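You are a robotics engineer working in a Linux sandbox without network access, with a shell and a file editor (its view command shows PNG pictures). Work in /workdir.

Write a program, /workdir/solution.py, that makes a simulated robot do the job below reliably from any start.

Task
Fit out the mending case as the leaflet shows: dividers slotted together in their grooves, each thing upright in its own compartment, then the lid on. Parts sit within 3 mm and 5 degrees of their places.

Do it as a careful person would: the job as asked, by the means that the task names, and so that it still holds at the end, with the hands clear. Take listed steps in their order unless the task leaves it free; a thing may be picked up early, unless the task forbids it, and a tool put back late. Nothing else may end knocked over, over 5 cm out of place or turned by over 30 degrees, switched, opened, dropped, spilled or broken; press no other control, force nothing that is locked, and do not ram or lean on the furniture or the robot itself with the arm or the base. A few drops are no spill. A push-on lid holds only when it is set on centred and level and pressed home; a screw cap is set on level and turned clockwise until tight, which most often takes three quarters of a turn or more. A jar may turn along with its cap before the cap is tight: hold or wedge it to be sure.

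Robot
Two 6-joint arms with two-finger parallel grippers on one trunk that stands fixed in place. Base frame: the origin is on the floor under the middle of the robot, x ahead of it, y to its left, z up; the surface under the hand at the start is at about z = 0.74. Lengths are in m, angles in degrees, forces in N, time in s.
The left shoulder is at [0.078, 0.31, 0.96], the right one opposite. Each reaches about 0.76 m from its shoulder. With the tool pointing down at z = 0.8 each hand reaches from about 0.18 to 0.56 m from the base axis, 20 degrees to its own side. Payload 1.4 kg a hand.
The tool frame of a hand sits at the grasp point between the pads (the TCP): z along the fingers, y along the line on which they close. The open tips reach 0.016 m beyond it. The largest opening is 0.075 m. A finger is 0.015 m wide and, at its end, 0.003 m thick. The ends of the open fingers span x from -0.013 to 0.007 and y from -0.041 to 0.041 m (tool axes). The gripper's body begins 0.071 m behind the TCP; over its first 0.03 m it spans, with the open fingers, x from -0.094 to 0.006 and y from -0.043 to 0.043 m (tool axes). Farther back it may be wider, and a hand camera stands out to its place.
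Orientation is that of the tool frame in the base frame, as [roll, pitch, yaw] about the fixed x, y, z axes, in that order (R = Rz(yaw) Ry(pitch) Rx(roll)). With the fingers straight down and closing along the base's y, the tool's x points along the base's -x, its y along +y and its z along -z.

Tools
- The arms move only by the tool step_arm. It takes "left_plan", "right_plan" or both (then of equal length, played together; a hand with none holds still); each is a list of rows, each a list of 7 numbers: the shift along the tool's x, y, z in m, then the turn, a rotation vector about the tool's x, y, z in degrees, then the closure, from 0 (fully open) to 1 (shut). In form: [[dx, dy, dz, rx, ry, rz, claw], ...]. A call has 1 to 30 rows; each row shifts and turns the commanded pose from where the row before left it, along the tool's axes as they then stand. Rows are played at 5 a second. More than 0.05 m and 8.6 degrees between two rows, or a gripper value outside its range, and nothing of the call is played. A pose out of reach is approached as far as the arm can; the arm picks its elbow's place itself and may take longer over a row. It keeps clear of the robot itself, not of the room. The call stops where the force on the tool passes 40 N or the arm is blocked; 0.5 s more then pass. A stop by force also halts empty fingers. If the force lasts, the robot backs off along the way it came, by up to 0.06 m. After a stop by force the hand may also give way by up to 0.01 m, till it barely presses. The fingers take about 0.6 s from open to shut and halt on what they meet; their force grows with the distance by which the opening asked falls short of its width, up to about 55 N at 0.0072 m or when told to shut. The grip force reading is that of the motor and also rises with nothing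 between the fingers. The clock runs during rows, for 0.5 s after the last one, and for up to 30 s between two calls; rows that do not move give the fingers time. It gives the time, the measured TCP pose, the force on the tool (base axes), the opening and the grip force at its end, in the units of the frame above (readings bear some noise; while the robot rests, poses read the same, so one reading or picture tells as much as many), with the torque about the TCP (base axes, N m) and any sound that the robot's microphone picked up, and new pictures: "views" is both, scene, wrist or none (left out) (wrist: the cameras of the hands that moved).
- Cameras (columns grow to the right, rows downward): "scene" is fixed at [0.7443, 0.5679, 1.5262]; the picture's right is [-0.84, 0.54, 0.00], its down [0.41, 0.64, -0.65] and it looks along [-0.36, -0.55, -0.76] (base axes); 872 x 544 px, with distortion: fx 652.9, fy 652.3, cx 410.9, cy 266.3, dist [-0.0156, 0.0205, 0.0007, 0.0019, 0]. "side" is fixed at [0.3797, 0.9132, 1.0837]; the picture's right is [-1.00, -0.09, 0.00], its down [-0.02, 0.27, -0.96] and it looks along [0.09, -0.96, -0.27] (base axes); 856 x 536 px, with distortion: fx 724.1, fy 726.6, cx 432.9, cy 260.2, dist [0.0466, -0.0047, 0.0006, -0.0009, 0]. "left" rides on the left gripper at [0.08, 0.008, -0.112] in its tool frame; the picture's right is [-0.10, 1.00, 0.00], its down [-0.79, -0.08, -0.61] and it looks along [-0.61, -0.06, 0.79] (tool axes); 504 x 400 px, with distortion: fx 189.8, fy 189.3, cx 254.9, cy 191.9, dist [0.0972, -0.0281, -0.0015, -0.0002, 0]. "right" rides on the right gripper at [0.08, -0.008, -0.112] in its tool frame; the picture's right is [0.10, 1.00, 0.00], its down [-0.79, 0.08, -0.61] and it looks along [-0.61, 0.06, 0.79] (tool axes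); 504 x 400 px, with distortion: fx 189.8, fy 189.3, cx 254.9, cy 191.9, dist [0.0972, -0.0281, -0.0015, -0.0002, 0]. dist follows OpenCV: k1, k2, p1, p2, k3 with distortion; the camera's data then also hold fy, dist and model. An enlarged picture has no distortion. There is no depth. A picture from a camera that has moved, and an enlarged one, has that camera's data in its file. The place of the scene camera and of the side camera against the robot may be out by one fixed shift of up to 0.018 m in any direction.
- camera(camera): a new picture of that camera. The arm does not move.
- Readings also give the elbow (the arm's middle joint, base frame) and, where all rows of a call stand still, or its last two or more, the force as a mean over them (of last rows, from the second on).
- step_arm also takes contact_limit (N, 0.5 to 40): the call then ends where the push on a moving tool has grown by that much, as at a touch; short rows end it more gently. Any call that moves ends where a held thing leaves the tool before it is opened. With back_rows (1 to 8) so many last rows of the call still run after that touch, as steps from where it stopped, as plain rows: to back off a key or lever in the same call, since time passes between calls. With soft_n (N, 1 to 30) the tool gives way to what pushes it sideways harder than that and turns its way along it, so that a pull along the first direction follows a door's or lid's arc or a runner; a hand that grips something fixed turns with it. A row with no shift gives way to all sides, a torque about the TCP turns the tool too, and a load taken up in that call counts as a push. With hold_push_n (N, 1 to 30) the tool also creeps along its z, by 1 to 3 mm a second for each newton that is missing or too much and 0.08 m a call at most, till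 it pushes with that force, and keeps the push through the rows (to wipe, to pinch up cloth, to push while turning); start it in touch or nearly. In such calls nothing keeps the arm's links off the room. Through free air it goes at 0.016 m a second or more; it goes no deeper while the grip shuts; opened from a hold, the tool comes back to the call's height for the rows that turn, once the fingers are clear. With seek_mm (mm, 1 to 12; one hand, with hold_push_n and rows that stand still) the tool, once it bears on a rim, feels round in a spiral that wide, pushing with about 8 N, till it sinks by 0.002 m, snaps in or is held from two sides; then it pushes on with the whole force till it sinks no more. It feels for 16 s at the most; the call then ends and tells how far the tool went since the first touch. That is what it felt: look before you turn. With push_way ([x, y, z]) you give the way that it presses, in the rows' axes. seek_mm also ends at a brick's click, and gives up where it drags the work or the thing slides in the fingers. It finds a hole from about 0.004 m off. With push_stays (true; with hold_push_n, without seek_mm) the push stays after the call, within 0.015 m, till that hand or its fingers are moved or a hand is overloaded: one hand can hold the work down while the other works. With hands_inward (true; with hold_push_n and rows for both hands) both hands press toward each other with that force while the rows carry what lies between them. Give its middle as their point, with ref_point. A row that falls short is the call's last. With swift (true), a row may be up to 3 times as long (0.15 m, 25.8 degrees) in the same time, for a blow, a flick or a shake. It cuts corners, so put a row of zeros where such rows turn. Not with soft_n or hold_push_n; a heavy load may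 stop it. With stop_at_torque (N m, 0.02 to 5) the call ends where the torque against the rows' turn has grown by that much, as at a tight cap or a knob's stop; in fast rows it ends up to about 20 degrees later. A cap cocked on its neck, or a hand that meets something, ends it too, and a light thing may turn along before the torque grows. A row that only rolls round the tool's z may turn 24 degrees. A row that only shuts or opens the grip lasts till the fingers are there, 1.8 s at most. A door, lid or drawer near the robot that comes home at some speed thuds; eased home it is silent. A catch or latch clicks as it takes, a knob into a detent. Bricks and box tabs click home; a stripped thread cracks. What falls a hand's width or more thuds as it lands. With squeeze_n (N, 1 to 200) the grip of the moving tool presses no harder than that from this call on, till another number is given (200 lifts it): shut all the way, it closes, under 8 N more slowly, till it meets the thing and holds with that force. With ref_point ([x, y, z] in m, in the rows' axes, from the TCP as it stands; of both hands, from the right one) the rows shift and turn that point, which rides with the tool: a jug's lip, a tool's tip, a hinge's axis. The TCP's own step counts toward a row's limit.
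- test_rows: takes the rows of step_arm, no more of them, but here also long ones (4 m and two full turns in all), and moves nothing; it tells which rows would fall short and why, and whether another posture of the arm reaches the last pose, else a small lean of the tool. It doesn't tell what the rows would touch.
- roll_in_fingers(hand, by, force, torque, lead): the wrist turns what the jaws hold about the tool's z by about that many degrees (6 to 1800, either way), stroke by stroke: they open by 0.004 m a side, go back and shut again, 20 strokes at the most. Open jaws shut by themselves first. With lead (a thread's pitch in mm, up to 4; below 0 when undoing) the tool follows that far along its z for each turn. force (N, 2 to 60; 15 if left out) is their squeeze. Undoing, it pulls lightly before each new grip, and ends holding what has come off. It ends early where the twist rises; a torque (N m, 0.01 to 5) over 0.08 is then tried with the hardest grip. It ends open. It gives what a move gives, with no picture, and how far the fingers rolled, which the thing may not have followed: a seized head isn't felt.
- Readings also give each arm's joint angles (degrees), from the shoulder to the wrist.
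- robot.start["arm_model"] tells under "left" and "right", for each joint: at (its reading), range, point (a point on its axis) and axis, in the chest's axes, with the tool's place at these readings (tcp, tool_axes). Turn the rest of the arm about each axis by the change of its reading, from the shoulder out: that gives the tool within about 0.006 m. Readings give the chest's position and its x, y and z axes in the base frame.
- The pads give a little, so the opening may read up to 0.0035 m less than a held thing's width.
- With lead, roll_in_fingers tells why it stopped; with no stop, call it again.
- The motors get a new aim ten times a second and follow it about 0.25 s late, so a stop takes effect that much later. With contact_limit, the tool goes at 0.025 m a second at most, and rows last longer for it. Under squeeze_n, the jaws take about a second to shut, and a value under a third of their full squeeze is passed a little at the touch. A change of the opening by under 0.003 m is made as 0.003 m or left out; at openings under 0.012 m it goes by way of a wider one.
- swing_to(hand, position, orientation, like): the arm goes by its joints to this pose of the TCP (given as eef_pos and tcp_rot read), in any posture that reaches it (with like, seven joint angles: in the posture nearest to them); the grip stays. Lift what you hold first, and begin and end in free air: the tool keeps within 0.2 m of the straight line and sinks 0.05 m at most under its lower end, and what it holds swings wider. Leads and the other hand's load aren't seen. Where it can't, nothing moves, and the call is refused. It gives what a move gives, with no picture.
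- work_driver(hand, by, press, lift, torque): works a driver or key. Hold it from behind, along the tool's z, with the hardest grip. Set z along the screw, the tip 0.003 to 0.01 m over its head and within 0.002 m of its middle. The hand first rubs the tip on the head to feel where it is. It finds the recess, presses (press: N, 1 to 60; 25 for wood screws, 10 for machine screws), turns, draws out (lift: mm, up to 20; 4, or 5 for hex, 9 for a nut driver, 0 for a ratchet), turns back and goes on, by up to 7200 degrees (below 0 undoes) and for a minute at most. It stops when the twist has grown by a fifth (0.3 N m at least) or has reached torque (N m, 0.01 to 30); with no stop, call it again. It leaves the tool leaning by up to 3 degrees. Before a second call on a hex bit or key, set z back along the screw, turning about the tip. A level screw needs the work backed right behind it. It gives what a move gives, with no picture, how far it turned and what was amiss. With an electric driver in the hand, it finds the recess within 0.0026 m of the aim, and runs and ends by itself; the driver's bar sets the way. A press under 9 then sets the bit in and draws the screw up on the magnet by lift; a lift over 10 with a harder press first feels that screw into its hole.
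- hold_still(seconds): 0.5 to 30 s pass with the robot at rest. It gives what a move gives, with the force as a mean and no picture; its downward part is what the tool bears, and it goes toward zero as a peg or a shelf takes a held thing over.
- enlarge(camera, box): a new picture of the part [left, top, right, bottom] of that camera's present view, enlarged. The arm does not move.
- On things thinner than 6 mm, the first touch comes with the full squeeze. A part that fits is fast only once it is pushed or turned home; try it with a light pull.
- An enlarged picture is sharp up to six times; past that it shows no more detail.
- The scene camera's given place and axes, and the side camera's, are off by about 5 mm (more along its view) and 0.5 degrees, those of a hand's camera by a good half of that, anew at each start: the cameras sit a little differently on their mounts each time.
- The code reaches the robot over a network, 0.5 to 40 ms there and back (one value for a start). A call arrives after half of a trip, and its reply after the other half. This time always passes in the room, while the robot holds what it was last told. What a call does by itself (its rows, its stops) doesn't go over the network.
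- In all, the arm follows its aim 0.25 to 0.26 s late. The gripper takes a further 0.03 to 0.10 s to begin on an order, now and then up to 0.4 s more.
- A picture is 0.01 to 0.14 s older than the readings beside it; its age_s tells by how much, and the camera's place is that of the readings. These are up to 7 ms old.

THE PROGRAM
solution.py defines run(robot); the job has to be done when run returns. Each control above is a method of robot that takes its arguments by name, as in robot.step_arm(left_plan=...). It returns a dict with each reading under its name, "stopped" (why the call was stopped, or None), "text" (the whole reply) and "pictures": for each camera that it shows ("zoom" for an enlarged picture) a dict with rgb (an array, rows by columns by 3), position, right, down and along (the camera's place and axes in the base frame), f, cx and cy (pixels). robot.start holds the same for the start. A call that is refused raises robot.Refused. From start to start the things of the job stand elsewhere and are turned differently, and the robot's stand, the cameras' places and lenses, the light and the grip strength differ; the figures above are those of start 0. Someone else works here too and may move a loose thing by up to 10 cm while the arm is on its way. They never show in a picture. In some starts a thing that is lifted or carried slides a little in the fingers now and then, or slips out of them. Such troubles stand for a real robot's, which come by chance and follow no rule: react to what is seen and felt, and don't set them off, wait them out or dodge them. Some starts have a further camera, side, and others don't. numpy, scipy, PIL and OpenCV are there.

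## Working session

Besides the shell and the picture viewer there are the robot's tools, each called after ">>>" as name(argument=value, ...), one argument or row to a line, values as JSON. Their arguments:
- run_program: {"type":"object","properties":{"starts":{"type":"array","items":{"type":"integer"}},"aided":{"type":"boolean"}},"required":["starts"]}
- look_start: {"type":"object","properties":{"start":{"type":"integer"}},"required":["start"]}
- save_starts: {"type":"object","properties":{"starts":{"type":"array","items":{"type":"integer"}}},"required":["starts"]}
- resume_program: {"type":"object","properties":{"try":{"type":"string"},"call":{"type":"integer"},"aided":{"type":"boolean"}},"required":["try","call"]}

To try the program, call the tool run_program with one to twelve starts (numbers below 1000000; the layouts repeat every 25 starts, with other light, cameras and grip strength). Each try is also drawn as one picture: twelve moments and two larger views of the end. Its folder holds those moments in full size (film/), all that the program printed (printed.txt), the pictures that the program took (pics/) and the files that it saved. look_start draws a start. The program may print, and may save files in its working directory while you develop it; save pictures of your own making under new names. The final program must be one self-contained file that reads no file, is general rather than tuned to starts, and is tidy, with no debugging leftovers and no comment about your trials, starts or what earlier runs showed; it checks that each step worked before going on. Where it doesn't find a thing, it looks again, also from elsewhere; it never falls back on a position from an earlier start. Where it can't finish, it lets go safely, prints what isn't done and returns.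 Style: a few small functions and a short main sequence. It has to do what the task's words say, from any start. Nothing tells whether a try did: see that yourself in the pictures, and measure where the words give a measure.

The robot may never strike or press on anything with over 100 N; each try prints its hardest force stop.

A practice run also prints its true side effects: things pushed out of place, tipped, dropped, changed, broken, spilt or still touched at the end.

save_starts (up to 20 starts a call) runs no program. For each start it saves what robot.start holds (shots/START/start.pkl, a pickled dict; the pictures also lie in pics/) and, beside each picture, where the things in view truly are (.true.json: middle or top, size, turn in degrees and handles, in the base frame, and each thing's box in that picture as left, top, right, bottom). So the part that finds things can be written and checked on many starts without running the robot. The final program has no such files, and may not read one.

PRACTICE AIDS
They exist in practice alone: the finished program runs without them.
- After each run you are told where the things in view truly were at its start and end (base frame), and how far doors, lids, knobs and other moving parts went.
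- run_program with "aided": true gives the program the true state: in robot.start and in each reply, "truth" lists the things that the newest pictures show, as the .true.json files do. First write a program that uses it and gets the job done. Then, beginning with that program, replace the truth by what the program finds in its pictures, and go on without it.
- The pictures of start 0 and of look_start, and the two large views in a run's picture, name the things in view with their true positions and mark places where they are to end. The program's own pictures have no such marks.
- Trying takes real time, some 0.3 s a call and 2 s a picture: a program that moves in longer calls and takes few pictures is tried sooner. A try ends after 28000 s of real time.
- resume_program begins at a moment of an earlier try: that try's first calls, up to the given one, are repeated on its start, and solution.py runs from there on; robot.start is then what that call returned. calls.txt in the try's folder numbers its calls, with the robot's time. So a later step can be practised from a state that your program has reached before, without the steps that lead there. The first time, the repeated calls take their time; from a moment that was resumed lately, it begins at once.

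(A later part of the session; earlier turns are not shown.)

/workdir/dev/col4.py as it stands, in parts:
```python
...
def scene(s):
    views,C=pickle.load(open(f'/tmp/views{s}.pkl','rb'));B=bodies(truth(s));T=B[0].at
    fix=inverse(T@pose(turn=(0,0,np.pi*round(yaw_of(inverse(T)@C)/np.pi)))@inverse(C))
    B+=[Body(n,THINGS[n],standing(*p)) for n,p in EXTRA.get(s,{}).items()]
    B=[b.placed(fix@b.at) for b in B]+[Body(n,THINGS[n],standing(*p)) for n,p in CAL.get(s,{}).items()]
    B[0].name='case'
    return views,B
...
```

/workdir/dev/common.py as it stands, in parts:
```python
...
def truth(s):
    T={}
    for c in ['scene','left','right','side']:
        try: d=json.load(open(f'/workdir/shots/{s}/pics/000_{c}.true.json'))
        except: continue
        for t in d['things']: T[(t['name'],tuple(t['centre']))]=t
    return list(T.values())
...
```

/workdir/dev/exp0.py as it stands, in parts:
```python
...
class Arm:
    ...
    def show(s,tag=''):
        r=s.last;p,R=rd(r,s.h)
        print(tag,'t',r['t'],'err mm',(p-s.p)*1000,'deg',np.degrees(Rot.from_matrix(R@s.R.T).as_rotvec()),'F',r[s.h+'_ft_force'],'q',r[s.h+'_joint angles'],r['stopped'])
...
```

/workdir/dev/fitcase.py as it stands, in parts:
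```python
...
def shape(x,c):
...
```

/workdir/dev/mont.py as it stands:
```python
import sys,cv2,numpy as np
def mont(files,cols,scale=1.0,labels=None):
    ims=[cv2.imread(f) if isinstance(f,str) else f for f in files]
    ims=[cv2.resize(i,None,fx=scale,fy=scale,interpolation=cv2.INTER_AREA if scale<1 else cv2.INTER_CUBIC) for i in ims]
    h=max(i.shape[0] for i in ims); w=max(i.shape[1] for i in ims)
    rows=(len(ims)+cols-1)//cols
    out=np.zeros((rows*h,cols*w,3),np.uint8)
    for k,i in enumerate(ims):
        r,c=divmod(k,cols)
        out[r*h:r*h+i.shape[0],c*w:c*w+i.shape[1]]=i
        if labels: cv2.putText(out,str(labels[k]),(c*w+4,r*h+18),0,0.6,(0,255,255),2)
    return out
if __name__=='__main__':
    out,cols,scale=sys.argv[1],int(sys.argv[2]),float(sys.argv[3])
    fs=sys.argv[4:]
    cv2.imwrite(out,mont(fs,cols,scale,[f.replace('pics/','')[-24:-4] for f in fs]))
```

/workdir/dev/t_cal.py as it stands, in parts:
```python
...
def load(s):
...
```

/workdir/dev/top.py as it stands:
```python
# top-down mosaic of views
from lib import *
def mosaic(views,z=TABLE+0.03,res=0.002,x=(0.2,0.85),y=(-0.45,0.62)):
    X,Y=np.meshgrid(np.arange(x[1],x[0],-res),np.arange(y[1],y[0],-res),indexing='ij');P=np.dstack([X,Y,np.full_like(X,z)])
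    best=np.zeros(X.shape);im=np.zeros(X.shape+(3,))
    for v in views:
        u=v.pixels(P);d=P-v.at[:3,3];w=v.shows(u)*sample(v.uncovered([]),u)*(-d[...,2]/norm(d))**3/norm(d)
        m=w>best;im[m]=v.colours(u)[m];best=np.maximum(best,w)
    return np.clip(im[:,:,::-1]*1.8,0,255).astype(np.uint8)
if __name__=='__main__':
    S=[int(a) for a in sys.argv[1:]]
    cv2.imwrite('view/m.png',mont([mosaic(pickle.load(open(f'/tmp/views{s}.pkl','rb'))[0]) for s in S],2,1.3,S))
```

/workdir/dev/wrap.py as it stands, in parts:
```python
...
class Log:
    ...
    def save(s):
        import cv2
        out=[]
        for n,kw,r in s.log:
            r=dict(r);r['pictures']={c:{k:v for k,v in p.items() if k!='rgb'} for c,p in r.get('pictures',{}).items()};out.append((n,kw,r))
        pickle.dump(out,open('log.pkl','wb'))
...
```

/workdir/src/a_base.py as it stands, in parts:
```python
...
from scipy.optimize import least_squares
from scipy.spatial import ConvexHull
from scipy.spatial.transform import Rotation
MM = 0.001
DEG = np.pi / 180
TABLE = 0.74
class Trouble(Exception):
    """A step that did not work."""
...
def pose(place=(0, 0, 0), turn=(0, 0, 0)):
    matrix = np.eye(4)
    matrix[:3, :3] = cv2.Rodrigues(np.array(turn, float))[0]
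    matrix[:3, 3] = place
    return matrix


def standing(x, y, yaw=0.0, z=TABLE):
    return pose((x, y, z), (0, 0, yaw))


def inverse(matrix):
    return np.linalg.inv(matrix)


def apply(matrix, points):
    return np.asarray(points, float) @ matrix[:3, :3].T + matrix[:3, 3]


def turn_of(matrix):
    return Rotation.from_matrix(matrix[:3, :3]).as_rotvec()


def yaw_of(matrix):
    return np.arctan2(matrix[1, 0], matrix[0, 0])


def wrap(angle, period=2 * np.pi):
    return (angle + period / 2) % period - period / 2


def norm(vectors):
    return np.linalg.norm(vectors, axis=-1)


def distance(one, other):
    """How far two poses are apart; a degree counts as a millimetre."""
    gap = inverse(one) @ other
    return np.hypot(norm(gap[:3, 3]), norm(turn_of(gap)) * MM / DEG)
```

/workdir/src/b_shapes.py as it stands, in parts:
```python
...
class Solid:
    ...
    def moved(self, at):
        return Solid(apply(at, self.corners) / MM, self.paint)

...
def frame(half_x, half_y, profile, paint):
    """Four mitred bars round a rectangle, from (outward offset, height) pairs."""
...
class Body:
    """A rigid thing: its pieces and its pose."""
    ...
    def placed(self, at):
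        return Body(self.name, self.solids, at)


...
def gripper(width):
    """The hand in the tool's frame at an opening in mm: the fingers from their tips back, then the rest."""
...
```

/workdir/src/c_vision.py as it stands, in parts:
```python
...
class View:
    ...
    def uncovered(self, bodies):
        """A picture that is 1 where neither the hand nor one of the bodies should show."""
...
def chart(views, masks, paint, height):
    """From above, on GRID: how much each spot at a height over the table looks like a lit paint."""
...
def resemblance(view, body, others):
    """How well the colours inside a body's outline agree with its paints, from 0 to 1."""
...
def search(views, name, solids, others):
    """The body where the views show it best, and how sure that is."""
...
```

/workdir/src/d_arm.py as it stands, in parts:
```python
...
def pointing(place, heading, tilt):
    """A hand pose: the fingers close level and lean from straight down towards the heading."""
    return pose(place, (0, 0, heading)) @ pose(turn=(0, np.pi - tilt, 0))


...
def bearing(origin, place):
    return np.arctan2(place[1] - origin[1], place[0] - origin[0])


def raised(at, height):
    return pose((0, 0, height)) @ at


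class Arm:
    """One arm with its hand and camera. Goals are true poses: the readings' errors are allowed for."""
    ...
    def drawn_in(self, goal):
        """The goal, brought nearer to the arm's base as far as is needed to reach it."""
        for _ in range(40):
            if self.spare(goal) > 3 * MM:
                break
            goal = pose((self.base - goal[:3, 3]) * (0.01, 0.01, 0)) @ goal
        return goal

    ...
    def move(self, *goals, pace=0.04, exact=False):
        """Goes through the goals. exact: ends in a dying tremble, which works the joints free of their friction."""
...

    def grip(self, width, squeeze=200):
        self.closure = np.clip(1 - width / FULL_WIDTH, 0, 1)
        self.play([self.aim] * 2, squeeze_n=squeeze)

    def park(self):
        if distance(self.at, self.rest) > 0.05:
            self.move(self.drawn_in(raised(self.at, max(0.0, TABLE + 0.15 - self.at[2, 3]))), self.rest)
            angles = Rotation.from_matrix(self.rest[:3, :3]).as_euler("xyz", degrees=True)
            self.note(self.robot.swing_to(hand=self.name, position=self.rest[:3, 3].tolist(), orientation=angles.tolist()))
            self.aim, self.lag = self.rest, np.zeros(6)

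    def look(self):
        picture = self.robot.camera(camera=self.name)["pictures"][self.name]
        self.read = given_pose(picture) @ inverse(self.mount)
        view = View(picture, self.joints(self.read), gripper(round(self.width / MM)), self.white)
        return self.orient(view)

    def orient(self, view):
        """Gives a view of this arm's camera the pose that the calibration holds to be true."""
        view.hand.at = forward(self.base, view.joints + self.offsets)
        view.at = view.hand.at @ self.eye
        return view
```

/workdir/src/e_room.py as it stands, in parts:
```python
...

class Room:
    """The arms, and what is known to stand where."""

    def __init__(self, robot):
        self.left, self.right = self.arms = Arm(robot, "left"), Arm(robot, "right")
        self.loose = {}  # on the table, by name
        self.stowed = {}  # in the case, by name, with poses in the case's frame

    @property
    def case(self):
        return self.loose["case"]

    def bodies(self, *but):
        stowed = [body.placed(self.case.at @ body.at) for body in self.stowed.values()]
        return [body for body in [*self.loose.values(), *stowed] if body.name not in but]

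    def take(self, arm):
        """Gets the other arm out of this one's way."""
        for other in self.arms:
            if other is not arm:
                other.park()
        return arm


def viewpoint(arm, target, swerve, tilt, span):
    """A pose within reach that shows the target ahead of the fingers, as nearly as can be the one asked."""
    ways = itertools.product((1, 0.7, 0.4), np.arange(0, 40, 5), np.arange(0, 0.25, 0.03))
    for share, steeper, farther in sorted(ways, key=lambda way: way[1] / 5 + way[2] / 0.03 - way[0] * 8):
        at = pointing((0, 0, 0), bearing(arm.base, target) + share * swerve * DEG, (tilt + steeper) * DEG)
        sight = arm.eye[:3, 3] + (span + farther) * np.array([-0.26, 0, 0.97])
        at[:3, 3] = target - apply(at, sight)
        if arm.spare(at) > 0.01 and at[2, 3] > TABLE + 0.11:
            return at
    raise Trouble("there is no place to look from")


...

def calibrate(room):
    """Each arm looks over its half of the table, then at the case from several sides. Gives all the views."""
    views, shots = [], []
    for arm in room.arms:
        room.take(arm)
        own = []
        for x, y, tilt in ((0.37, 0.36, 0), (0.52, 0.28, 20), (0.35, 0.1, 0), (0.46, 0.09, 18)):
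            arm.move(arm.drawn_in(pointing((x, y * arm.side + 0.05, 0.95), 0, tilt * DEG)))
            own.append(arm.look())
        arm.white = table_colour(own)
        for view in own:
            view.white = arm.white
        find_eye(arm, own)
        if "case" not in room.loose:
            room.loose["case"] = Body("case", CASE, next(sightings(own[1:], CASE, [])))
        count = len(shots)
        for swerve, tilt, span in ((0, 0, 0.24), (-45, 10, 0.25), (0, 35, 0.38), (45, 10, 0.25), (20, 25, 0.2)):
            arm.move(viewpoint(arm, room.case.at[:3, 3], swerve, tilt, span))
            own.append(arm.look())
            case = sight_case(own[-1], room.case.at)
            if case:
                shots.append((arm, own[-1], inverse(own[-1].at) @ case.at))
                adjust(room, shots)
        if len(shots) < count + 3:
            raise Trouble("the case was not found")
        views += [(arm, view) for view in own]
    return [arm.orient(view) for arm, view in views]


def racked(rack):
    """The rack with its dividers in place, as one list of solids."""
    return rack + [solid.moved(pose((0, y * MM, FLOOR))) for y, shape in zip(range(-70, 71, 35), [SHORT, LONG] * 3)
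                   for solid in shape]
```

```bash
cd /workdir; dev/py - <<'EOF'
p='src/d_arm.py';s=open(p).read()
s=s.replace('''    def grip(self, width''','''    def travel(self, goal, height=0.11):
        """Goes to a goal by way of a height over the table that clears what stands on it."""
        start, end = (self.drawn_in(raised(at, max(0.0, TABLE + height - at[2, 3]))) for at in (self.at, goal))
        self.move(start, end, self.drawn_in(goal))

    def grip(self, width''')
s=s.replace('''            self.move(self.drawn_in(raised(self.at, max(0.0, TABLE + 0.15 - self.at[2, 3]))), self.rest)
''','''            self.travel(self.rest, 0.15)
''')
s=s.replace('''    def orient(self, view):''','''    def held(self):
        """What the hand holds, where it is now, as a list."""
        return [self.load.placed(self.at @ self.load.at)] if self.load else []

    def orient(self, view):''')
open(p,'w').write(s)
p='src/a_base.py';s=open(p).read()
s=s.replace('''def inverse(matrix):''','''def levelled(matrix):
    return standing(*matrix[:2, 3], yaw_of(matrix))


def inverse(matrix):''')
open(p,'w').write(s)

p='src/e_room.py';s=open(p).read()
a=s.index("class Room");b=s.index("def viewpoint")
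s=s[:a]+'''class Room:
    """The arms, and what is known to stand where."""

    def __init__(self, robot):
        self.left, self.right = self.arms = Arm(robot, "left"), Arm(robot, "right")
        self.loose = {}  # on the table, by name
        self.stowed = {}  # in the case, by name, with poses in the case's frame
        self.bare = None  # on GRID: where the table is bare, but for the job's own things

    @property
    def case(self):
        return self.loose["case"]

    def bodies(self, *but):
        stowed = [body.placed(self.case.at @ body.at) for body in self.stowed.values()]
        held = [body for arm in self.arms for body in arm.held()]
        return [body for body in [*self.loose.values(), *stowed, *held] if body.name not in but]

    def things(self):
        """The small things that still stand on the table."""
        return [body for name, body in self.loose.items() if name in THINGS]

    def take(self, arm):
        """Gets the other arm out of this one's way."""
        for other in self.arms:
            if other is not arm:
                other.park()
        return arm

    def nearest(self, place):
        return min(self.arms, key=lambda arm: norm(arm.base - place))


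'''+s[b:]
s=s.replace('''def calibrate(room):''','''def overlook(arm):
    """Views of an arm's half of the table."""
    views = []
    for x, y, tilt in ((0.37, 0.36, 0), (0.52, 0.28, 20), (0.35, 0.1, 0), (0.46, 0.09, 18)):
        arm.travel(pointing((x, y * arm.side + 0.05, TABLE + 0.21), 0, tilt * DEG))
        views.append(arm.look())
    return views


def calibrate(room):''')
s=s.replace('''        room.take(arm)
        own = []
        for x, y, tilt in ((0.37, 0.36, 0), (0.52, 0.28, 20), (0.35, 0.1, 0), (0.46, 0.09, 18)):
            arm.move(arm.drawn_in(pointing((x, y * arm.side + 0.05, 0.95), 0, tilt * DEG)))
            own.append(arm.look())
''','''        own = overlook(room.take(arm))
''')
s=s.replace('''        views += [(arm, view) for view in own]
''','''        views += [(arm, view) for view in own]
    room.case.at = standing(*room.case.at[:2, 3], wrap(yaw_of(room.case.at) + 80 * DEG, np.pi) - 80 * DEG)
''')
s+='''

def look_at(room, place, swerve=0):
    """A view from above of a place and of what is round it."""
    arm = room.take(room.nearest(place))
    arm.travel(viewpoint(arm, place, swerve, 0, 0.27))
    return arm.look()


def seek(room, name, solids, views, near=None):
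    """Finds a body in the views; failing that in new ones, first of where it may be, then of the whole table."""
    room.loose.pop(name, None)
    for attempt in range(5):
        body, sure = search(views, name, solids, room.bodies()) if views else (None, 0)
        if sure > (0.3 if attempt < 4 else 0.2):
            room.loose[name] = body
            return body
        if attempt < 3 and (near is not None or body):
            place = body.at[:3, 3] if near is None or sure > 0.08 else near
            views = views + [look_at(room, place, (0, 40, -40)[attempt])]
        elif attempt < 4:
            views = [view for arm in room.arms for view in overlook(room.take(arm))]
    raise Trouble(f"the {name} was not found")


def survey(room, views):
    """Finds the lid, the rack and the things, and where the table is bare."""
    for name, solids in {"lid": LID, "rack": racked(RACK), **THINGS}.items():
        seek(room, name, solids, views)
    plain = chart(views, [view.uncovered(room.bodies()) for view in views], "table", 0)
    own = np.min([norm(GRID - body.at[:2, 3]) for body in room.things()], axis=0) < 35 * MM
    room.bare = cv2.erode(((plain > 0.45) | own).astype(np.uint8), np.ones((21, 21))) > 0
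'''
open(p,'w').write(s)
EOF
cat > src/f_plan.py <<'EOF'


# ---------------------------------------------------------------- where the hand can go

PAD = np.array([-2.8, 0, 8]) * MM  # the middle of the pads, in the tool's frame
TIP = np.array([6.5, 0, 16]) * MM  # the lowest corner of the fingers


def grasp(place, heading, tilt):
    """The hand pose that has its pads over a place and its fingertips at the place's height."""
    at = pointing(place, heading, tilt) @ pose(-PAD)
    return raised(at, place[2] - apply(at, TIP)[2])


def dots(solids, spacing):
    """Points along the edges of some solids."""
    return np.concatenate([np.linspace(start, end, int(norm(end - start) / spacing) + 2)
                           for solid in solids for start, end in solid.edges])


@functools.lru_cache(None)
def skin(width):
    """Points on the hand and on its camera, at an opening in mm."""
    ball = np.array(list(itertools.product((-2, -1, 1, 2), repeat=3)))
    ball = 22 * ball / norm(ball)[:, None]
    return np.concatenate([dots(gripper(width), 6 * MM), *((ball + (86, y, -120)) * MM for y in (-8, 8))])


def gaps(points, bodies):
    """How far the points keep off each of the bodies (0.05 m at most)."""
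    points, result = points[points[:, 2] < TABLE + 0.09], np.full(len(bodies), 0.05)
    for i, body in enumerate(bodies):
        local = apply(inverse(body.at), points)
        for solid in body.solids:
            near = local[norm(local - solid.middle) < solid.radius + 0.03]
            result[i] = (near @ solid.planes[:, :3].T + solid.planes[:, 3]).max(1).min(initial=result[i])
    return result


def unease(arm, at, width, bodies):
    """How near a hand pose comes to the end of the arm's reach and to the bodies (inf where it won't do)."""
    spare = arm.spare(at)
    if spare < 3 * MM:
        return np.inf
    points = apply(at, skin(round(width / MM)))
    free = np.append(gaps(points, bodies), points[:, 2].min() - TABLE)
    return np.inf if free.min() < -MM else 4 * np.exp(-spare / (8 * MM)) + np.exp(-free / (4 * MM)).sum()


def cheapest(choices):
    """Of (cost, ...) tuples the one with the least cost."""
    return min(choices, key=lambda choice: choice[0], default=(np.inf,))


def best_grasp(arm, place, tilt, width, bodies):
    """The easiest way to hold a round thing at a place: its unease and the hand's pose."""
    poses = [(swerve, grasp(place, bearing(arm.base, place) + swerve * DEG, tilt)) for swerve in range(-60, 61, 12)]
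    return cheapest((unease(arm, at, width, bodies) + (swerve / 90) ** 2, at) for swerve, at in poses)
EOF
cat > dev/t_survey.py <<'EOF'
from col4 import *
from top import mosaic
class R: pass
def mkroom(s):
    views,TB=scene(s);r=R();r.start=start(s);room=Room(r);room.loose={b.name:b for b in TB if 'divider' not in b.name}
    return room,views
ims=[]
for s in (1,4,14,17):
    room,views=mkroom(s);survey(room,views)
    im=mosaic(views,TABLE,0.003,(0.18,0.84),(-0.55,0.65));b=room.bare[::-1,::-1][:im.shape[0],:im.shape[1]];im=im[:b.shape[0],:b.shape[1]].copy();im[b,1]=255;ims.append(im)
cv2.imwrite('view/m.png',mont(ims,2,1.3))
EOF
sed -i 's/^def survey(room, views):/def survey(room, views):/' src/e_room.py; dev/py - <<'EOF'
import re
s=open('dev/t_survey.py').read().replace("ims=[]","import lib\nlib.look_at=lambda room,place,sw=0:(print('look',place),views[0])[1]\nlib.overlook=lambda a:views\nlib.Room.take=lambda s,a:a\nims=[]",1).replace("(1,4,14,17)","(1,2,14,17)")
exec(s)
EOF
```

```text
(no output)
```

View /workdir/view/m.png

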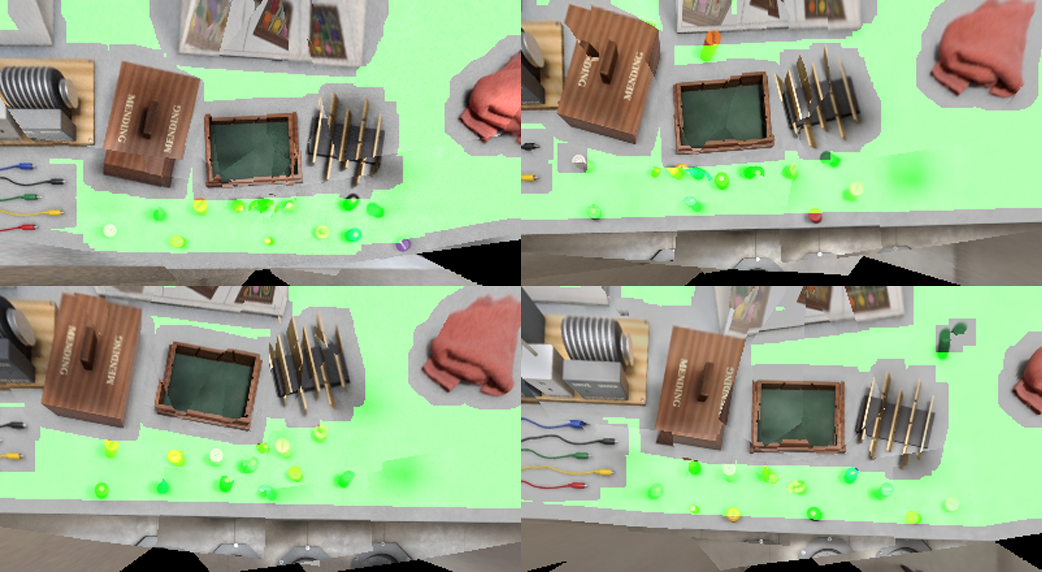

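```bash
cd /workdir; cat > src/g_handle.py <<'EOF'


# ---------------------------------------------------------------- taking and placing by sight

def refit(room, view, name, slack):
    """Corrects the pose of a loose body by one view; tells whether the view shows it there."""
    body, others = room.loose[name], room.bodies(name)
    fitted, found = fit([view], body.placed(levelled(body.at)), others, slack, (14, 7, 3, 2))
    sure = found * resemblance(view, fitted, others)
    note("refit", name, (fitted.at - body.at)[:3, 3] / MM, turn_of(inverse(levelled(body.at)) @ fitted.at) / DEG, found, sure)
    if sure > 0.2:
        body.at = fitted.at
    return sure > 0.2


def reach_for(room, arm, name, hold, width, slack):
    """Puts the open fingers round a loose body. hold is the hand's pose in the body's frame."""
    body = room.loose[name]
    room.take(arm).grip(width)
    arm.travel(raised(body.at @ hold, 0.045))
    for attempt in range(4):
        view = arm.look()
        if not refit(room, view, name, slack):
            raise Trouble(f"the {name} is not where it was")
        goal = body.at @ hold
        if attempt and distance(arm.at, goal) < 2.5 * MM:
            return
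        arm.move(*([] if attempt else [arm.drawn_in(raised(goal, 0.035))]), goal, pace=0.015, exact=True)


def take_up(room, arm, body, width, squeeze):
    """Shuts the fingers on a body that is so wide, and lifts it a little."""
    arm.grip(0, squeeze)
    note("grip", body.name, arm.width / MM)
    if not -5 * MM < arm.width - width < 3 * MM:
        raise Trouble(f"the fingers missed the {body.name}")
    at = inverse(arm.at) @ body.at
    at[1, 3] = 0
    arm.load = body.placed(at)
    room.loose.pop(body.name, None)


def refit_load(room, arm, view, slack):
    """Corrects by one view how the load sits in the fingers."""
    load, others = arm.held()[0], room.bodies(arm.load.name)
    fitted, found = fit([view], load, others, slack, (8, 4, 2), pivot=apply(inverse(arm.load.at), PAD))
    note("load", load.name, (inverse(load.at) @ fitted.at)[:3, 3] / MM, turn_of(inverse(load.at) @ fitted.at) / DEG, found)
    if found < 0.4:
        raise Trouble(f"the {load.name} is not seen in the fingers")
    arm.load.at = inverse(arm.at) @ fitted.at


CASE_SLACK = (8, 8, 6, 2, 2, 3)


def align(room, arm, seat, within, slack):
    """Moves the load until the camera shows it at a pose in the case's frame."""
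    corners = np.concatenate([solid.corners for solid in arm.load.solids])
    for _ in range(6):
        view = arm.look()
        if not refit(room, view, "case", CASE_SLACK):
            raise Trouble("the case is not where it was")
        refit_load(room, arm, view, slack)
        miss = apply(inverse(room.case.at) @ arm.held()[0].at, corners) - apply(seat, corners)
        note("miss", miss.mean(0) / MM, norm(miss * (1, 1, 0.4)).max() / MM)
        if norm(miss * (1, 1, 0.4)).max() < within:
            return
        arm.move(room.case.at @ seat @ inverse(arm.load.at), pace=0.012, exact=True)


def let_go(arm, gap):
    """Opens the fingers by a gap on each side. Gives the body that they held."""
    body = arm.held()[0]
    arm.load = None
    arm.grip(arm.width + 2 * gap)
    return body


# ---------------------------------------------------------------- the small things

# How high up the fingertips take a thing and how wide it is there, in mm.
GRIPS = {name: (25, 28) for name in THINGS} | {"pin pot": (24, 30), "wax": (22, 30), "stand": (26, 11.5), "thimble": (4, 19)}
OPEN_GAP, FREE_GAP = 10 * MM, 3.5 * MM
THING_SLACK, HELD_THING_SLACK = (8, 8, 3, 0.1, 0.1, 0.1), (3, 0.5, 2, 0.5, 4, 0.1)


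def plan_carry(room, name, place):
    """The easiest way to take a thing to a place: its unease, the arm and the hand's poses at both ends."""
    height, width = np.array(GRIPS[name]) * MM
    ways = []
    for arm, tilt in itertools.product(room.arms, np.arange(10, 51, 5) * DEG):
        first, last = (best_grasp(arm, spot + (0, 0, height), tilt, width + 2 * gap, room.bodies(name))
                       for spot, gap in ((room.loose[name].at[:3, 3], OPEN_GAP), (place, FREE_GAP)))
        ways.append((first[0] + last[0] + (tilt / DEG - 20) ** 2 / 600, arm, first[1], last[1]))
    return cheapest(ways)


def pick_thing(room, arm, name, at):
    """Takes a thing with the hand as in a pose."""
    thing, width = room.loose[name], GRIPS[name][1] * MM
    thing.at = standing(*thing.at[:2, 3], yaw_of(at) + np.pi)
    reach_for(room, arm, name, inverse(thing.at) @ at, width + 2 * OPEN_GAP, THING_SLACK)
    take_up(room, arm, thing, width, 25)


def free_spots(room, name, keep_clear):
    """Bare places where a thing would be in nothing's way, the handiest first."""
    spots = GRID[::5, ::5][room.bare[::5, ::5]]
    taken = np.concatenate([keep_clear[keep_clear[:, 2] < TABLE + 0.06],
                            *(apply(body.at, dots(body.solids, 0.02)) for body in room.bodies(name))])
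    space = cKDTree(taken[:, :2]).query(spots)[0]
    span = np.min([norm(spots - arm.base[:2]) for arm in room.arms], axis=0)
    cost = norm(spots - room.loose[name].at[:2, 3]) + 3 * np.maximum(0.06 - space, 0) + 3 * np.maximum(span - 0.42, 0)
    order = [i for i in np.argsort(cost) if space[i] > 0.04 and span[i] > 0.24]
    return [np.append(spots[i], TABLE) for i in order]


def set_aside(room, name, keep_clear):
    """Stands a thing on a free place of the table."""
    for place in free_spots(room, name, keep_clear)[:60:3]:
        cost, arm, first, last = plan_carry(room, name, place)
        if cost < np.inf:
            break
    else:
        raise Trouble(f"there is no room to set the {name} aside")
    note("aside", name, place, cost, arm.name)
    pick_thing(room, arm, name, first)
    arm.travel(raised(last, 0.02))
    refit_load(room, arm, arm.look(), HELD_THING_SLACK)
    arm.move(standing(*place[:2], yaw_of(last) + np.pi) @ inverse(arm.load.at), pace=0.01, exact=True)
    room.loose[name] = let_go(arm, OPEN_GAP)
    room.loose[name].at = levelled(room.loose[name].at)
    arm.move(arm.drawn_in(raised(arm.at, 0.045)), pace=0.015)


def make_room(room, points):
    """Sets aside the things that stand too near to some points."""
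    things = room.things()
    for thing, gap in zip(things, gaps(points, things)):
        if gap < 12 * MM:
            set_aside(room, thing.name, points)
EOF
cat > src/h_case.py <<'EOF'


# ---------------------------------------------------------------- the dividers

# Each divider: its shape, its place in the rack and its place in the case.
DIVIDERS = {
    "first long divider": (LONG, standing(0, 0.035, z=FLOOR), standing(0, 0.022, z=FLOOR)),
    "second long divider": (LONG, standing(0, -0.035, z=FLOOR), standing(0, -0.022, z=FLOOR)),
    "first short divider": (SHORT, standing(0, 0.07, z=FLOOR), standing(0, 0, np.pi / 2, FLOOR)),
    "second short divider": (SHORT, standing(0, 0, z=FLOOR), standing(-0.048, 0, np.pi / 2, FLOOR)),
    "third short divider": (SHORT, standing(0, -0.07, z=FLOOR), standing(0.048, 0, np.pi / 2, FLOOR)),
}
WALL_GAP = 12 * MM
HELD_DIVIDER_SLACK = (3, 0.3, 2, 0.3, 2, 0.2)


def facing(arm, base, at):
    """A pose in a base frame, turned half round if its x axis would point back at the arm."""
    there = base @ at
    return at if (there[:2, 3] - arm.base[:2]) @ there[:2, 0] > 0 else at @ pose(turn=(0, 0, np.pi))


def edge_hold(along, tilt):
    """The hand's pose on the upper edge of a divider, in the divider's frame."""
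    return grasp(np.array([along * MM, 0, 10 * MM]), 0, tilt * DEG)


def plan_divider(room, name, case):
    """The easiest hold on a divider, with its poses in rack and case, and the points that the hand takes up."""
    arm, rack = room.right, room.loose["rack"].at
    solids, source, seat = DIVIDERS[name]
    source, seat = facing(arm, rack, source), facing(arm, case, seat)
    ways = []
    for along, tilt in itertools.product((-24, -70) if solids is LONG else (0, -6, -44), range(15, 51, 5)):
        hold = edge_hold(along, tilt)
        ends = rack @ source @ hold, case @ seat @ hold
        points = np.concatenate([apply(at, skin(28)) for at in ends])
        cost = sum(unease(arm, at, 0.028, [room.case.placed(case), room.loose["lid"]]) for at in ends)
        cost += (gaps(points, room.things()) < 12 * MM).sum() / 2 + abs(along) / 60 + (tilt - 25) ** 2 / 600
        ways.append((cost, hold, source, seat, points))
    if cheapest(ways)[0] == np.inf:
        raise Trouble(f"the {name} is out of reach")
    return cheapest(ways)[1:]


def pick_divider(room, name):
    """Takes a divider out of the rack. Gives its seat in the case."""
    arm, rack = room.right, room.loose["rack"]
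    hold, source, seat, points = plan_divider(room, name, room.case.at)
    make_room(room, points)
    reach_for(room, arm, "rack", source @ hold, 0.028, (8, 8, 5, 1.5, 1.5, 3))
    take_up(room, arm, Body(name, DIVIDERS[name][0], rack.at @ source), 4 * MM, 200)
    rack.solids = racked([other for other in DIVIDERS if other != name and other not in room.stowed])
    arm.move(arm.drawn_in(raised(arm.at, 0.015)), pace=0.005)
    return seat


def racked(names):
    """The rack with some of the dividers in it, as one list of solids."""
    return RACK + [solid.moved(DIVIDERS[name][1]) for name in names for solid in DIVIDERS[name][0]]


# ---------------------------------------------------------------- drawing the case within reach of both arms

def ways_to(start, end):
    """Two ways for the case to slide: straight, and towards the robot first. Each is a list of poses."""
    first, last = (np.append(at[:2, 3], yaw_of(start) + yaw_of(inverse(start) @ at)) for at in (start, end))
    for stops in ([first, last], [first, np.array([last[0], first[1], last[2]]), last]):
        yield [standing(*place) for one, two in zip(stops, stops[1:])
               for place in np.linspace(one, two, int(norm((two - one) * (1, 1, 0.13)) / 0.02) + 2)[1:]]


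def reach_cost(room, case):
    """How hard it is for the right arm to reach the dividers' seats, and for the left to set the lid on."""
    poses = [(room.right, case @ facing(room.right, case, seat) @ edge_hold(-24 if solids is LONG else -6, 35))
             for solids, _, seat in DIVIDERS.values()]
    poses.append((room.left, case @ facing(room.left, case, pose((0, 0, 0.1))) @ edge_hold(-10, 35)))
    cost = 0
    for arm, at in poses:
        spare = arm.spare(at)
        if spare < 10 * MM:
            return np.inf
        cost += 4 * np.exp(-spare / (10 * MM))
    return cost


def plan_slide(room):
    """The way for the case to a place that both arms reach, with the least to set aside for it."""
    start, things = levelled(room.case.at), room.things()
    fixed, outside = [room.loose["rack"], room.loose["lid"]], dots(CASE[4:8], 0.015)
    outside = outside[(outside[:, 2] > 0.01) & (np.abs(outside[:, :2]) / (0.107, 0.077) > 1).any(1)]
    allowed = np.minimum(gaps(apply(start, outside), fixed) - MM, 12 * MM)
    edge = min(thing.at[0, 3] for thing in things) - 0.02
    best = reach_cost(room, start) - 1, []
    shifts = itertools.product(np.arange(0, -0.27, -0.015), np.arange(0.03, -0.3, -0.03), np.arange(-30, 31, 10) * DEG)
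    for cost, (x, y, turn) in sorted((6 * np.hypot(*shift[:2]) + abs(shift[2]), shift) for shift in shifts):
        end = pose((x, y, 0)) @ start @ pose(turn=(0, 0, turn))
        if cost < best[0] and apply(end, outside)[:, 0].min() > edge and (cost := cost + reach_cost(room, end)) < best[0]:
            for way in ways_to(start, end):
                points = np.concatenate([apply(at, outside) for at in way])
                if (gaps(points, fixed) > allowed).all():
                    best = cheapest([best, (cost + 0.6 * (gaps(points, things) < 12 * MM).sum() + len(way) / 100, way)])
    if best[0] == np.inf:
        raise Trouble("the case cannot be brought within reach")
    return best[1], np.concatenate([apply(at, outside) for at in [start, *best[1]]])


def plan_pinch(room, way):
    """The easiest hold on one of the case's walls for a slide, and the points that the hand takes up."""
    arm, stops, ways = room.left, [levelled(room.case.at), *way], []
    walls = ([standing(x, y, z=FLOOR) for x in (-0.07, -0.024, 0.024, 0.07) for y in (-0.068, 0.068)]
             + [standing(x, y, np.pi / 2, FLOOR) for x in (-0.098, 0.098) for y in (-0.04, 0, 0.04)])
    for wall, tilt in itertools.product(walls, range(10, 46, 7)):
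        hold = facing(arm, stops[0], wall) @ edge_hold(0, tilt)
        cost = max(unease(arm, at @ hold, 8 * MM + 2 * WALL_GAP, [room.loose["rack"], room.loose["lid"]])
                   for at in (stops[0], stops[len(stops) // 2], stops[-1]))
        lever = abs(np.cross(apply(stops[0], wall[:3, 3]) - stops[0][:3, 3], stops[-1][:3, 3] - stops[0][:3, 3])[2])
        ways.append((cost + 60 * lever + (tilt - 20) ** 2 / 600, hold))
    cost, hold = cheapest(ways)
    if cost == np.inf:
        raise Trouble("the case is out of reach")
    return hold, np.concatenate([apply(at @ hold, skin(32)) for at in stops])


def draw_case(room):
    """Slides the case by its wall to where both arms can work in it."""
    arm = room.left
    way, swept = plan_slide(room)
    if not way:
        return
    hold, hand = plan_pinch(room, way)
    make_room(room, np.concatenate([swept, hand, *(plan_divider(room, name, way[-1])[3] for name in DIVIDERS)]))
    reach_for(room, arm, "case", hold, 8 * MM + 2 * WALL_GAP, CASE_SLACK)
    arm.grip(0)
    if not 3 * MM < arm.width < 11 * MM:
        raise Trouble("the fingers missed the case's wall")
    hold = inverse(levelled(room.case.at)) @ arm.at
    arm.move(*(at @ hold for at in way), pace=0.02)
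    arm.grip(8 * MM + 2 * WALL_GAP)
    room.case.at = levelled(arm.at @ inverse(hold))
    arm.move(arm.drawn_in(raised(arm.at, 0.07)), pace=0.015)
    if not refit(room, arm.look(), "case", (15, 15, 6, 2, 2, 8)):
        raise Trouble("the case did not follow the hand")
EOF
dev/py - <<'EOF'
p='src/e_room.py';s=open(p).read()
a=s.index("def racked");b=s.index("def look_at")
s=s[:a]+s[b:]
s=s.replace("racked(RACK)","racked(DIVIDERS)")
open(p,'w').write(s)
p='src/a_base.py';s=open(p).read()
s=s.replace("import ConvexHull","import ConvexHull, cKDTree")
open(p,'w').write(s)
EOF
cat >> dev/lib.py <<'EOF'
def note(*a):
    print(' '.join('%.2f'%x if isinstance(x,(float,np.floating)) else np.array2string(x,precision=1 if np.abs(x).max()>1 or len(x)!=3 else 3,separator=' ') if isinstance(x,np.ndarray) else str(x) for x in a),flush=True)
EOF
cat > dev/t_plan.py <<'EOF'
from lib import *
from col2 import bodies
import time
class R: pass
def truth_room(s):
    r=R();r.start=start(s);room=Room(r);B=bodies(truth(s));C=B[0];C.name='case'
    C.at=standing(*C.at[:2,3],wrap(yaw_of(C.at)+80*DEG,np.pi)-80*DEG)
    room.loose={b.name:b for b in B if 'divider' not in b.name};room.loose['rack'].solids=racked(DIVIDERS)
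    room.loose['rack'].at=standing(*room.loose['rack'].at[:2,3],wrap(yaw_of(room.loose['rack'].at),np.pi))
    room.loose['lid']=Body('lid',LID,standing(C.at[0,3]+.03,C.at[1,3]+.245))
    return room
if __name__=='__main__':
  for s in [int(a) for a in sys.argv[1:]] or range(25):
    room=truth_room(s);t=time.time()
    try:
        way,swept=plan_slide(room);end=way[-1] if way else room.case.at;pts=[swept];h=''
        if way: hold,hand=plan_pinch(room,way);pts.append(hand);h='pinch %s t%.0f'%((hold[:2,3]*1000).round(),np.arccos(-hold[2,2])/DEG)
        n0=(gaps(swept,room.things())<.012).sum()
        D=[plan_divider(room,n,end) for n in DIVIDERS];n=(gaps(np.concatenate(pts+[d[3] for d in D]),room.things())<.012).sum()
        print(s,(room.case.at[:2,3]*1000).round(),'move',((end-room.case.at)[:2,3]*1000).round(),'%.0f'%(yaw_of(inverse(room.case.at)@end)/DEG),h,'aside',n0,n,' '.join('%.0f/%.0f'%(apply(d[0],PAD)[0]*1000,np.arccos(-d[0][2,2])/DEG) for d in D),'%.1fs'%(time.time()-t))
    except Trouble as e: print(s,'TROUBLE',e)
EOF
dev/py dev/t_plan.py
```

```text
0 [512.  70.] move [-30.   0.] 0 pinch [ 19. -68.] t17 aside 0 0 -24/35 -24/25 0/30 -6/35 0/25 1.1s
1 [486.  66.] move [0. 0.] 0  aside 0 0 -24/35 -24/25 0/30 0/35 0/25 0.3s
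2 [574. 173.] move [-165.  -60.] 0 pinch [ 19. -68.] t17 aside 5 5 -24/30 -24/30 0/35 0/35 0/30 1.6s
3 [511. 230.] move [-135.  -90.] 20 pinch [ 19. -68.] t17 aside 4 5 -24/35 -24/30 0/40 0/35 0/30 2.6s
4 [544. 174.] move [-135.  -60.] 20 pinch [-75. -68.] t17 aside 3 3 -24/30 -24/25 0/35 0/30 -6/35 2.4s
5 [574.  69.] move [-105.    0.] 0 pinch [-29. -68.] t17 aside 1 1 -24/35 -24/25 0/25 0/35 0/25 1.8s
6 [592.  86.] move [-150.    0.] -10 pinch [-29. -68.] t17 aside 3 3 -24/30 -24/25 0/25 -6/35 0/25 2.6s
7 [519.  73.] move [-60.   0.] 0 pinch [-29. -68.] t17 aside 2 2 -24/30 -24/25 0/25 0/35 0/25 2.0s
8 [619.  79.] move [-150.  -30.] -0 pinch [ 17. -68.] t31 aside 3 3 -24/30 -24/25 0/35 0/35 0/25 2.0s
9 [530. 158.] move [-150.  -30.] -0 pinch [-98.   5.] t17 aside 1 1 -24/25 -24/25 0/25 0/25 0/35 1.6s
10 TROUBLE the case cannot be brought within reach
11 [587.  87.] move [-120.  -60.] -0 pinch [ 18. -68.] t24 aside 2 2 -24/30 -24/25 0/25 0/25 0/25 2.1s
12 [560. 130.] move [-90. -60.] -0 pinch [ 65. -68.] t17 aside 3 3 -24/30 -24/25 0/30 0/40 0/25 3.8s
13 [565.  18.] move [-60.   0.] -10 pinch [-30. -68.] t24 aside 1 1 -24/30 -24/25 0/25 0/35 0/25 1.8s
14 [609. 179.] move [-150. -180.] -10 pinch [ 98. -46.] t24 aside 6 6 -24/40 -24/35 -6/45 -6/40 0/40 1.9s
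15 [602.  24.] move [-105.    0.] -0 pinch [-31. -68.] t31 aside 1 1 -24/30 -24/25 0/30 0/35 0/25 1.1s
16 [514. 182.] move [-120.  -30.] 10 pinch [ 19. -68.] t17 aside 2 2 -24/35 -24/25 0/30 0/35 0/25 2.7s
17 [528.  29.] move [-15.   0.] 0 pinch [-29. -68.] t17 aside 0 0 -24/35 -24/25 0/30 0/35 0/25 0.6s
18 [500.  29.] move [0. 0.] 0  aside 0 0 -24/30 -24/25 0/25 0/35 0/25 0.3s
19 [651.  34.] move [-165.  -90.] 0 pinch [-98. -47.] t31 aside 3 3 -24/40 -70/30 -6/40 -44/35 0/45 2.5s
20 [505.  84.] move [-60. -30.] 10 pinch [ 19. -68.] t17 aside 1 1 -24/25 -24/25 0/25 0/30 0/25 2.3s
21 [565.  90.] move [-105.  -30.] -0 pinch [-98. -35.] t17 aside 3 3 -24/30 -24/25 0/30 0/25 0/30 3.1s
22 [520. 184.] move [-105.  -60.] -10 pinch [-98. -35.] t17 aside 2 2 -24/35 -24/25 0/35 0/30 0/35 1.9s
23 [525.  30.] move [-30.   0.] 0 pinch [ 19. -68.] t17 aside 0 0 -24/30 -24/25 0/25 0/35 0/25 0.8s
24 [595. 125.] move [-150.  -60.] 0 pinch [ 18. -68.] t24 aside 5 5 -24/25 -24/25 -6/30 0/30 -6/25 2.4s
```

```bash
cd /workdir; dev/py - <<'EOF'
from t_plan import *
from top import mosaic
room=truth_room(10)
for n,b in room.loose.items(): print(n,b.at[:2,3].round(3),round(yaw_of(b.at)/DEG),end='; ')
cv2.imwrite('view/m.png',cv2.resize(mosaic(pickle.load(open('/tmp/views10.pkl','rb'))[0]),None,fx=1.4,fy=1.4))
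EOF
```

```text
case [0.65 0.17] -90; grey wool [0.48 0.49] 0; brown wool [0.41 0.17] 0; blue wool [0.44 0.07] 0; black wool [ 0.53 -0.16] 0; red button tube [ 0.44 -0.11] 0; white button tube [0.46 0.13] 0; green button tube [0.47 0.32] 0; needle case [ 0.44 -0.04] 0; pin pot [0.48 0.23] 0; wax [0.41 0.37] 0; rack [ 0.65 -0.05] 30; lid [0.68 0.42] 0; 
```

View /workdir/view/m.png

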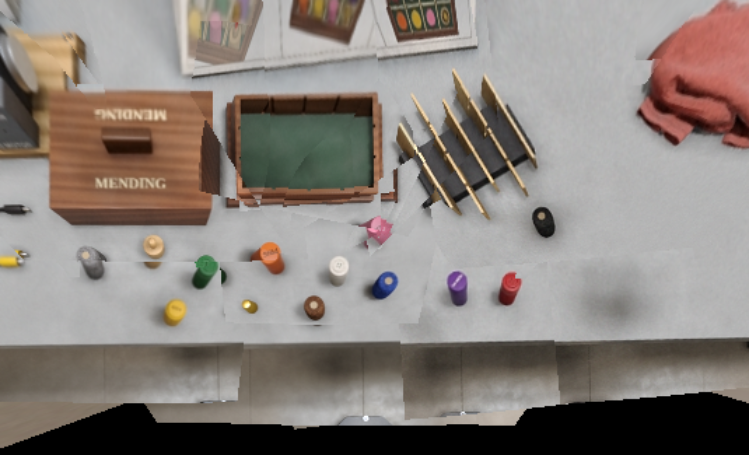

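```bash
cd /workdir; dev/py - <<'EOF'
p='src/h_case.py';s=open(p).read()
a=s.index("def reach_cost");b=s.index("def plan_slide")
s=s[:a]+'''def reach_cost(room, case):
    """How hard it is for the right arm to reach the dividers' seats, and for the left to set the lid on."""
    jobs = [(room.right, seat, -24 if solids is LONG else -6) for solids, _, seat in DIVIDERS.values()]
    cost = 0
    for arm, seat, along in [*jobs, (room.left, pose((0, 0, 0.08)), -10)]:
        at = case @ facing(arm, case, seat)
        spares = [(arm.spare(at @ edge_hold(along, tilt)), extra) for tilt, extra in ((35, 0), (43, 0.8))]
        cost += min((4 * np.exp(-spare / (10 * MM)) + extra for spare, extra in spares if spare > 10 * MM), default=np.inf)
        if cost == np.inf:
            break
    return cost


'''+s[b:]
s=s.replace('''    edge = min(thing.at[0, 3] for thing in things) - 0.02
''','''    edge = np.percentile(GRID[room.bare.argmax(0), 0, 0][np.abs(GRID[0, :, 1]) < 0.25], 80) - 0.02
''')
open(p,'w').write(s)
p='dev/t_plan.py';s=open(p).read()
s=s.replace("    return room\n","    room.bare=GRID[...,0]>min(b.at[0,3] for b in room.things())-0.015\n    return room\n")
open(p,'w').write(s)
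EOF
dev/py dev/t_plan.py 10 14 19 2 3 24
cat > src/i_dividers.py <<'EOF'
EOF
rm src/i_dividers.py
cat > dev/live.py <<'EOF'
# development harness: logging, checkpoints
from lib import *
import lib,traceback,time
from wrap import Log
def checkpoint(robot,room,tag):
    n=len(robot.log)-1
    for a in room.arms: a.robot=None
    pickle.dump(room,open(f'room_{tag}.pkl','wb'))
    for a in room.arms: a.robot=robot
    print('checkpoint',tag,'call',n,'cpu %.0f'%time.process_time(),'real %.0f'%(time.time()-robot.t0),flush=True)
def restore(robot,path):
    room=pickle.load(open('/workdir/runs/'+path,'rb'))
    for a in room.arms: a.robot=robot
    return room
def true(robot,word,frame='mending case'):
    T=[t for t in getattr(robot,'truth',[])];C=[t for t in T if t['name']==frame]
    if not C: return
    C=standing(*C[0]['centre'][:2],wrap(C[0]['yaw']*DEG+80*DEG,np.pi)-80*DEG)
    for t in T:
        if word in t['name']:
            p=apply(inverse(C),t['centre'])*1000
            if abs(p[0])<120 and abs(p[1])<90: print('   TRUE',t['name'],p.round(1),'yaw %.1f'%(wrap(t['yaw']*DEG-yaw_of(C),np.pi/2)/DEG),{k:v for k,v in t.items() if k not in('name','centre','yaw','box','size')})
EOF
cat > solution.py <<'EOF'
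import sys
sys.path.insert(0,'/workdir/dev')
from live import *
def run(robot):
    robot=Log(robot)
    try:
        room=Room(robot)
        survey(room,calibrate(room));checkpoint(robot,room,'survey')
        draw_case(room);checkpoint(robot,room,'drawn')
        name='first long divider';arm=room.right
        seat=pick_divider(room,name)
        arm.travel(raised(room.case.at@seat@inverse(arm.load.at),0.04))
        checkpoint(robot,room,'held')
        align(room,arm,raised(seat,0.026),1*MM,HELD_DIVIDER_SLACK);true(robot,'divider')
        arm.move(room.case.at@seat@inverse(arm.load.at),pace=0.003,exact=True)
        v=arm.look();refit(room,v,'case',CASE_SLACK);refit_load(room,arm,v,HELD_DIVIDER_SLACK);true(robot,'divider')
    except Trouble as e: print('TROUBLE',e)
    finally: robot.save()
EOF
cat shots/0/pics/000_scene.true.json | head -c 900
```

```text
10 [645. 175.] move [-180.  -60.] 0 pinch [ 17. -68.] t31 aside 4 4 -70/30 -24/35 -44/30 -44/40 -44/35 1.6s
14 [609. 179.] move [-150. -180.] -10 pinch [ 98. -46.] t24 aside 6 6 -24/40 -24/35 -6/45 -6/40 0/40 2.1s
19 [651.  34.] move [-165.  -90.] 0 pinch [-98. -47.] t31 aside 3 3 -24/40 -70/30 -6/40 -44/35 0/45 3.0s
2 [574. 173.] move [-180.  -60.] 0 pinch [ 19. -68.] t17 aside 5 5 -24/30 -24/30 0/35 -6/35 0/30 3.1s
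3 [511. 230.] move [-135.  -90.] 20 pinch [ 19. -68.] t17 aside 4 5 -24/35 -24/30 0/40 0/35 0/30 4.2s
24 [595. 125.] move [-150.  -60.] 0 pinch [ 18. -68.] t24 aside 5 5 -24/25 -24/25 -6/30 0/30 -6/25 3.0s
{"time_s": 0.0, "things": [{"name": "mending case", "centre": [0.512, 0.07, 0.754], "size": [0.216, 0.156, 0.028], "yaw": -91.0, "tilt": 0, "foot_top_z": [0.74, 0.768], "box": [285, 260, 454, 420]}, {"name": "long divider", "centre": [0.53, -0.133, 0.757], "size": [0.193, 0.004, 0.022], "yaw": 162.0, "tilt": 0, "foot_top_z": [0.746, 0.768], "box": [229, 231, 352, 264]}, {"name": "long divider", "centre": [0.507, -0.2, 0.757], "size": [0.193, 0.004, 0.022], "yaw": 162.0, "tilt": 0, "foot_top_z": [0.746, 0.768], "box": [226, 202, 344, 233]}, {"name": "short divider", "centre": [0.541, -0.1, 0.757], "size": [0.133, 0.004, 0.022], "yaw": 162.0, "tilt": 0, "foot_top_z": [0.746, 0.768], "box": [251, 249, 338, 277]}, {"name": "short divider", "centre": [0.518, -0.166, 0.757], "size": [0.133, 0.004, 0.022], "yaw": 162.0, "tilt": 0, "foot_top_z": [0.746, 0.768], "box": [247, 219, 330, 245]}, {"na
```

>>> run_program(
  starts=[5],
  aided=true,
)

```text
start 5: the program ran to its end; ended at 101 s after 45 calls; force stops 0; side effects: none; picture: runs/013_start5/film.png
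truly, at the start (base frame, m): mending case middle [0.574, 0.069, 0.754], turned -81.0 degrees; long divider middle [0.525, -0.12, 0.757], turned 178.0 degrees; long divider middle [0.523, -0.19, 0.757], turned 178.0 degrees; short divider middle [0.527, -0.085, 0.757], turned 178.0 degrees; short divider middle [0.524, -0.155, 0.757], turned 178.0 degrees; short divider middle [0.522, -0.225, 0.757], turned 178.0 degrees; grey darning wool middle [0.4, 0.139, 0.761], turned -26.0 degrees; brown darning wool middle [0.397, 0.321, 0.761], turned 147.0 degrees; blue darning wool middle [0.381, -0.198, 0.761], turned -95.0 degrees; black darning wool middle [0.345, -0.127, 0.761], turned 42.0 degrees; red button tube middle [0.338, 0.173, 0.762], turned 1.0 degrees; white button tube middle [0.334, 0.371, 0.762], turned 14.0 degrees; green button tube middle [0.607, -0.297, 0.762], turned 166.0 degrees; purple needle case middle [0.318, -0.029, 0.763], turned 86.0 degrees; orange pin pot middle [0.382, 0.251, 0.758], turned -36.0 degrees; yellow beeswax block middle [0.304, 0.233, 0.757], turned -147.0 degrees
truly, at the end (base frame, m): mending case middle [0.574, 0.069, 0.754], turned -81.0 degrees; long divider middle [0.525, -0.12, 0.757], turned 178.0 degrees; long divider middle [0.523, -0.19, 0.757], turned 178.0 degrees; short divider middle [0.527, -0.085, 0.757], turned 178.0 degrees; short divider middle [0.524, -0.155, 0.757], turned 178.0 degrees; short divider middle [0.522, -0.225, 0.757], turned 178.0 degrees; grey darning wool middle [0.4, 0.139, 0.761], turned -26.0 degrees; brown darning wool middle [0.397, 0.321, 0.761], turned 147.0 degrees; blue darning wool middle [0.381, -0.198, 0.761], turned -95.0 degrees; black darning wool middle [0.345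, -0.127, 0.761], turned 42.0 degrees; red button tube middle [0.338, 0.173, 0.762], turned 1.0 degrees; white button tube middle [0.334, 0.371, 0.762], turned 14.0 degrees; green button tube middle [0.607, -0.297, 0.762], turned 166.0 degrees; purple needle case middle [0.318, -0.029, 0.763], turned 86.0 degrees; orange pin pot middle [0.382, 0.251, 0.758], turned -36.0 degrees; yellow beeswax block middle [0.304, 0.233, 0.757], turned -147.0 degrees
checkpoint survey call 40 cpu 17 real 57
aside grey wool [0.3   0.095 0.74 ] 0.01 left
refit grey wool [ 0.6 -0.7 -1.6] [ 0.002 -0.006  0.   ] 1.00 0.08
TROUBLE the grey wool is not where it was
```

```bash
cd /workdir; cat > dev/show.py <<'EOF'
# show last n wrist pictures of a run: show.py run [indices]
import sys,glob,cv2
from mont import mont
F=sorted(glob.glob(f'/workdir/runs/{sys.argv[1]}*/pics/*.png'),key=lambda f:int(f.split('/')[-1].split('_')[0]))
I=[int(a) for a in sys.argv[3:]] or [-1];cv2.imwrite('/workdir/view/m.png',mont([F[i] for i in I],min(3,len(I)),float(sys.argv[2]),[F[i].split('/')[-1][:-4] for i in I]));print(len(F))
EOF
dev/py dev/show.py 013 1.8
```

```text
23
```

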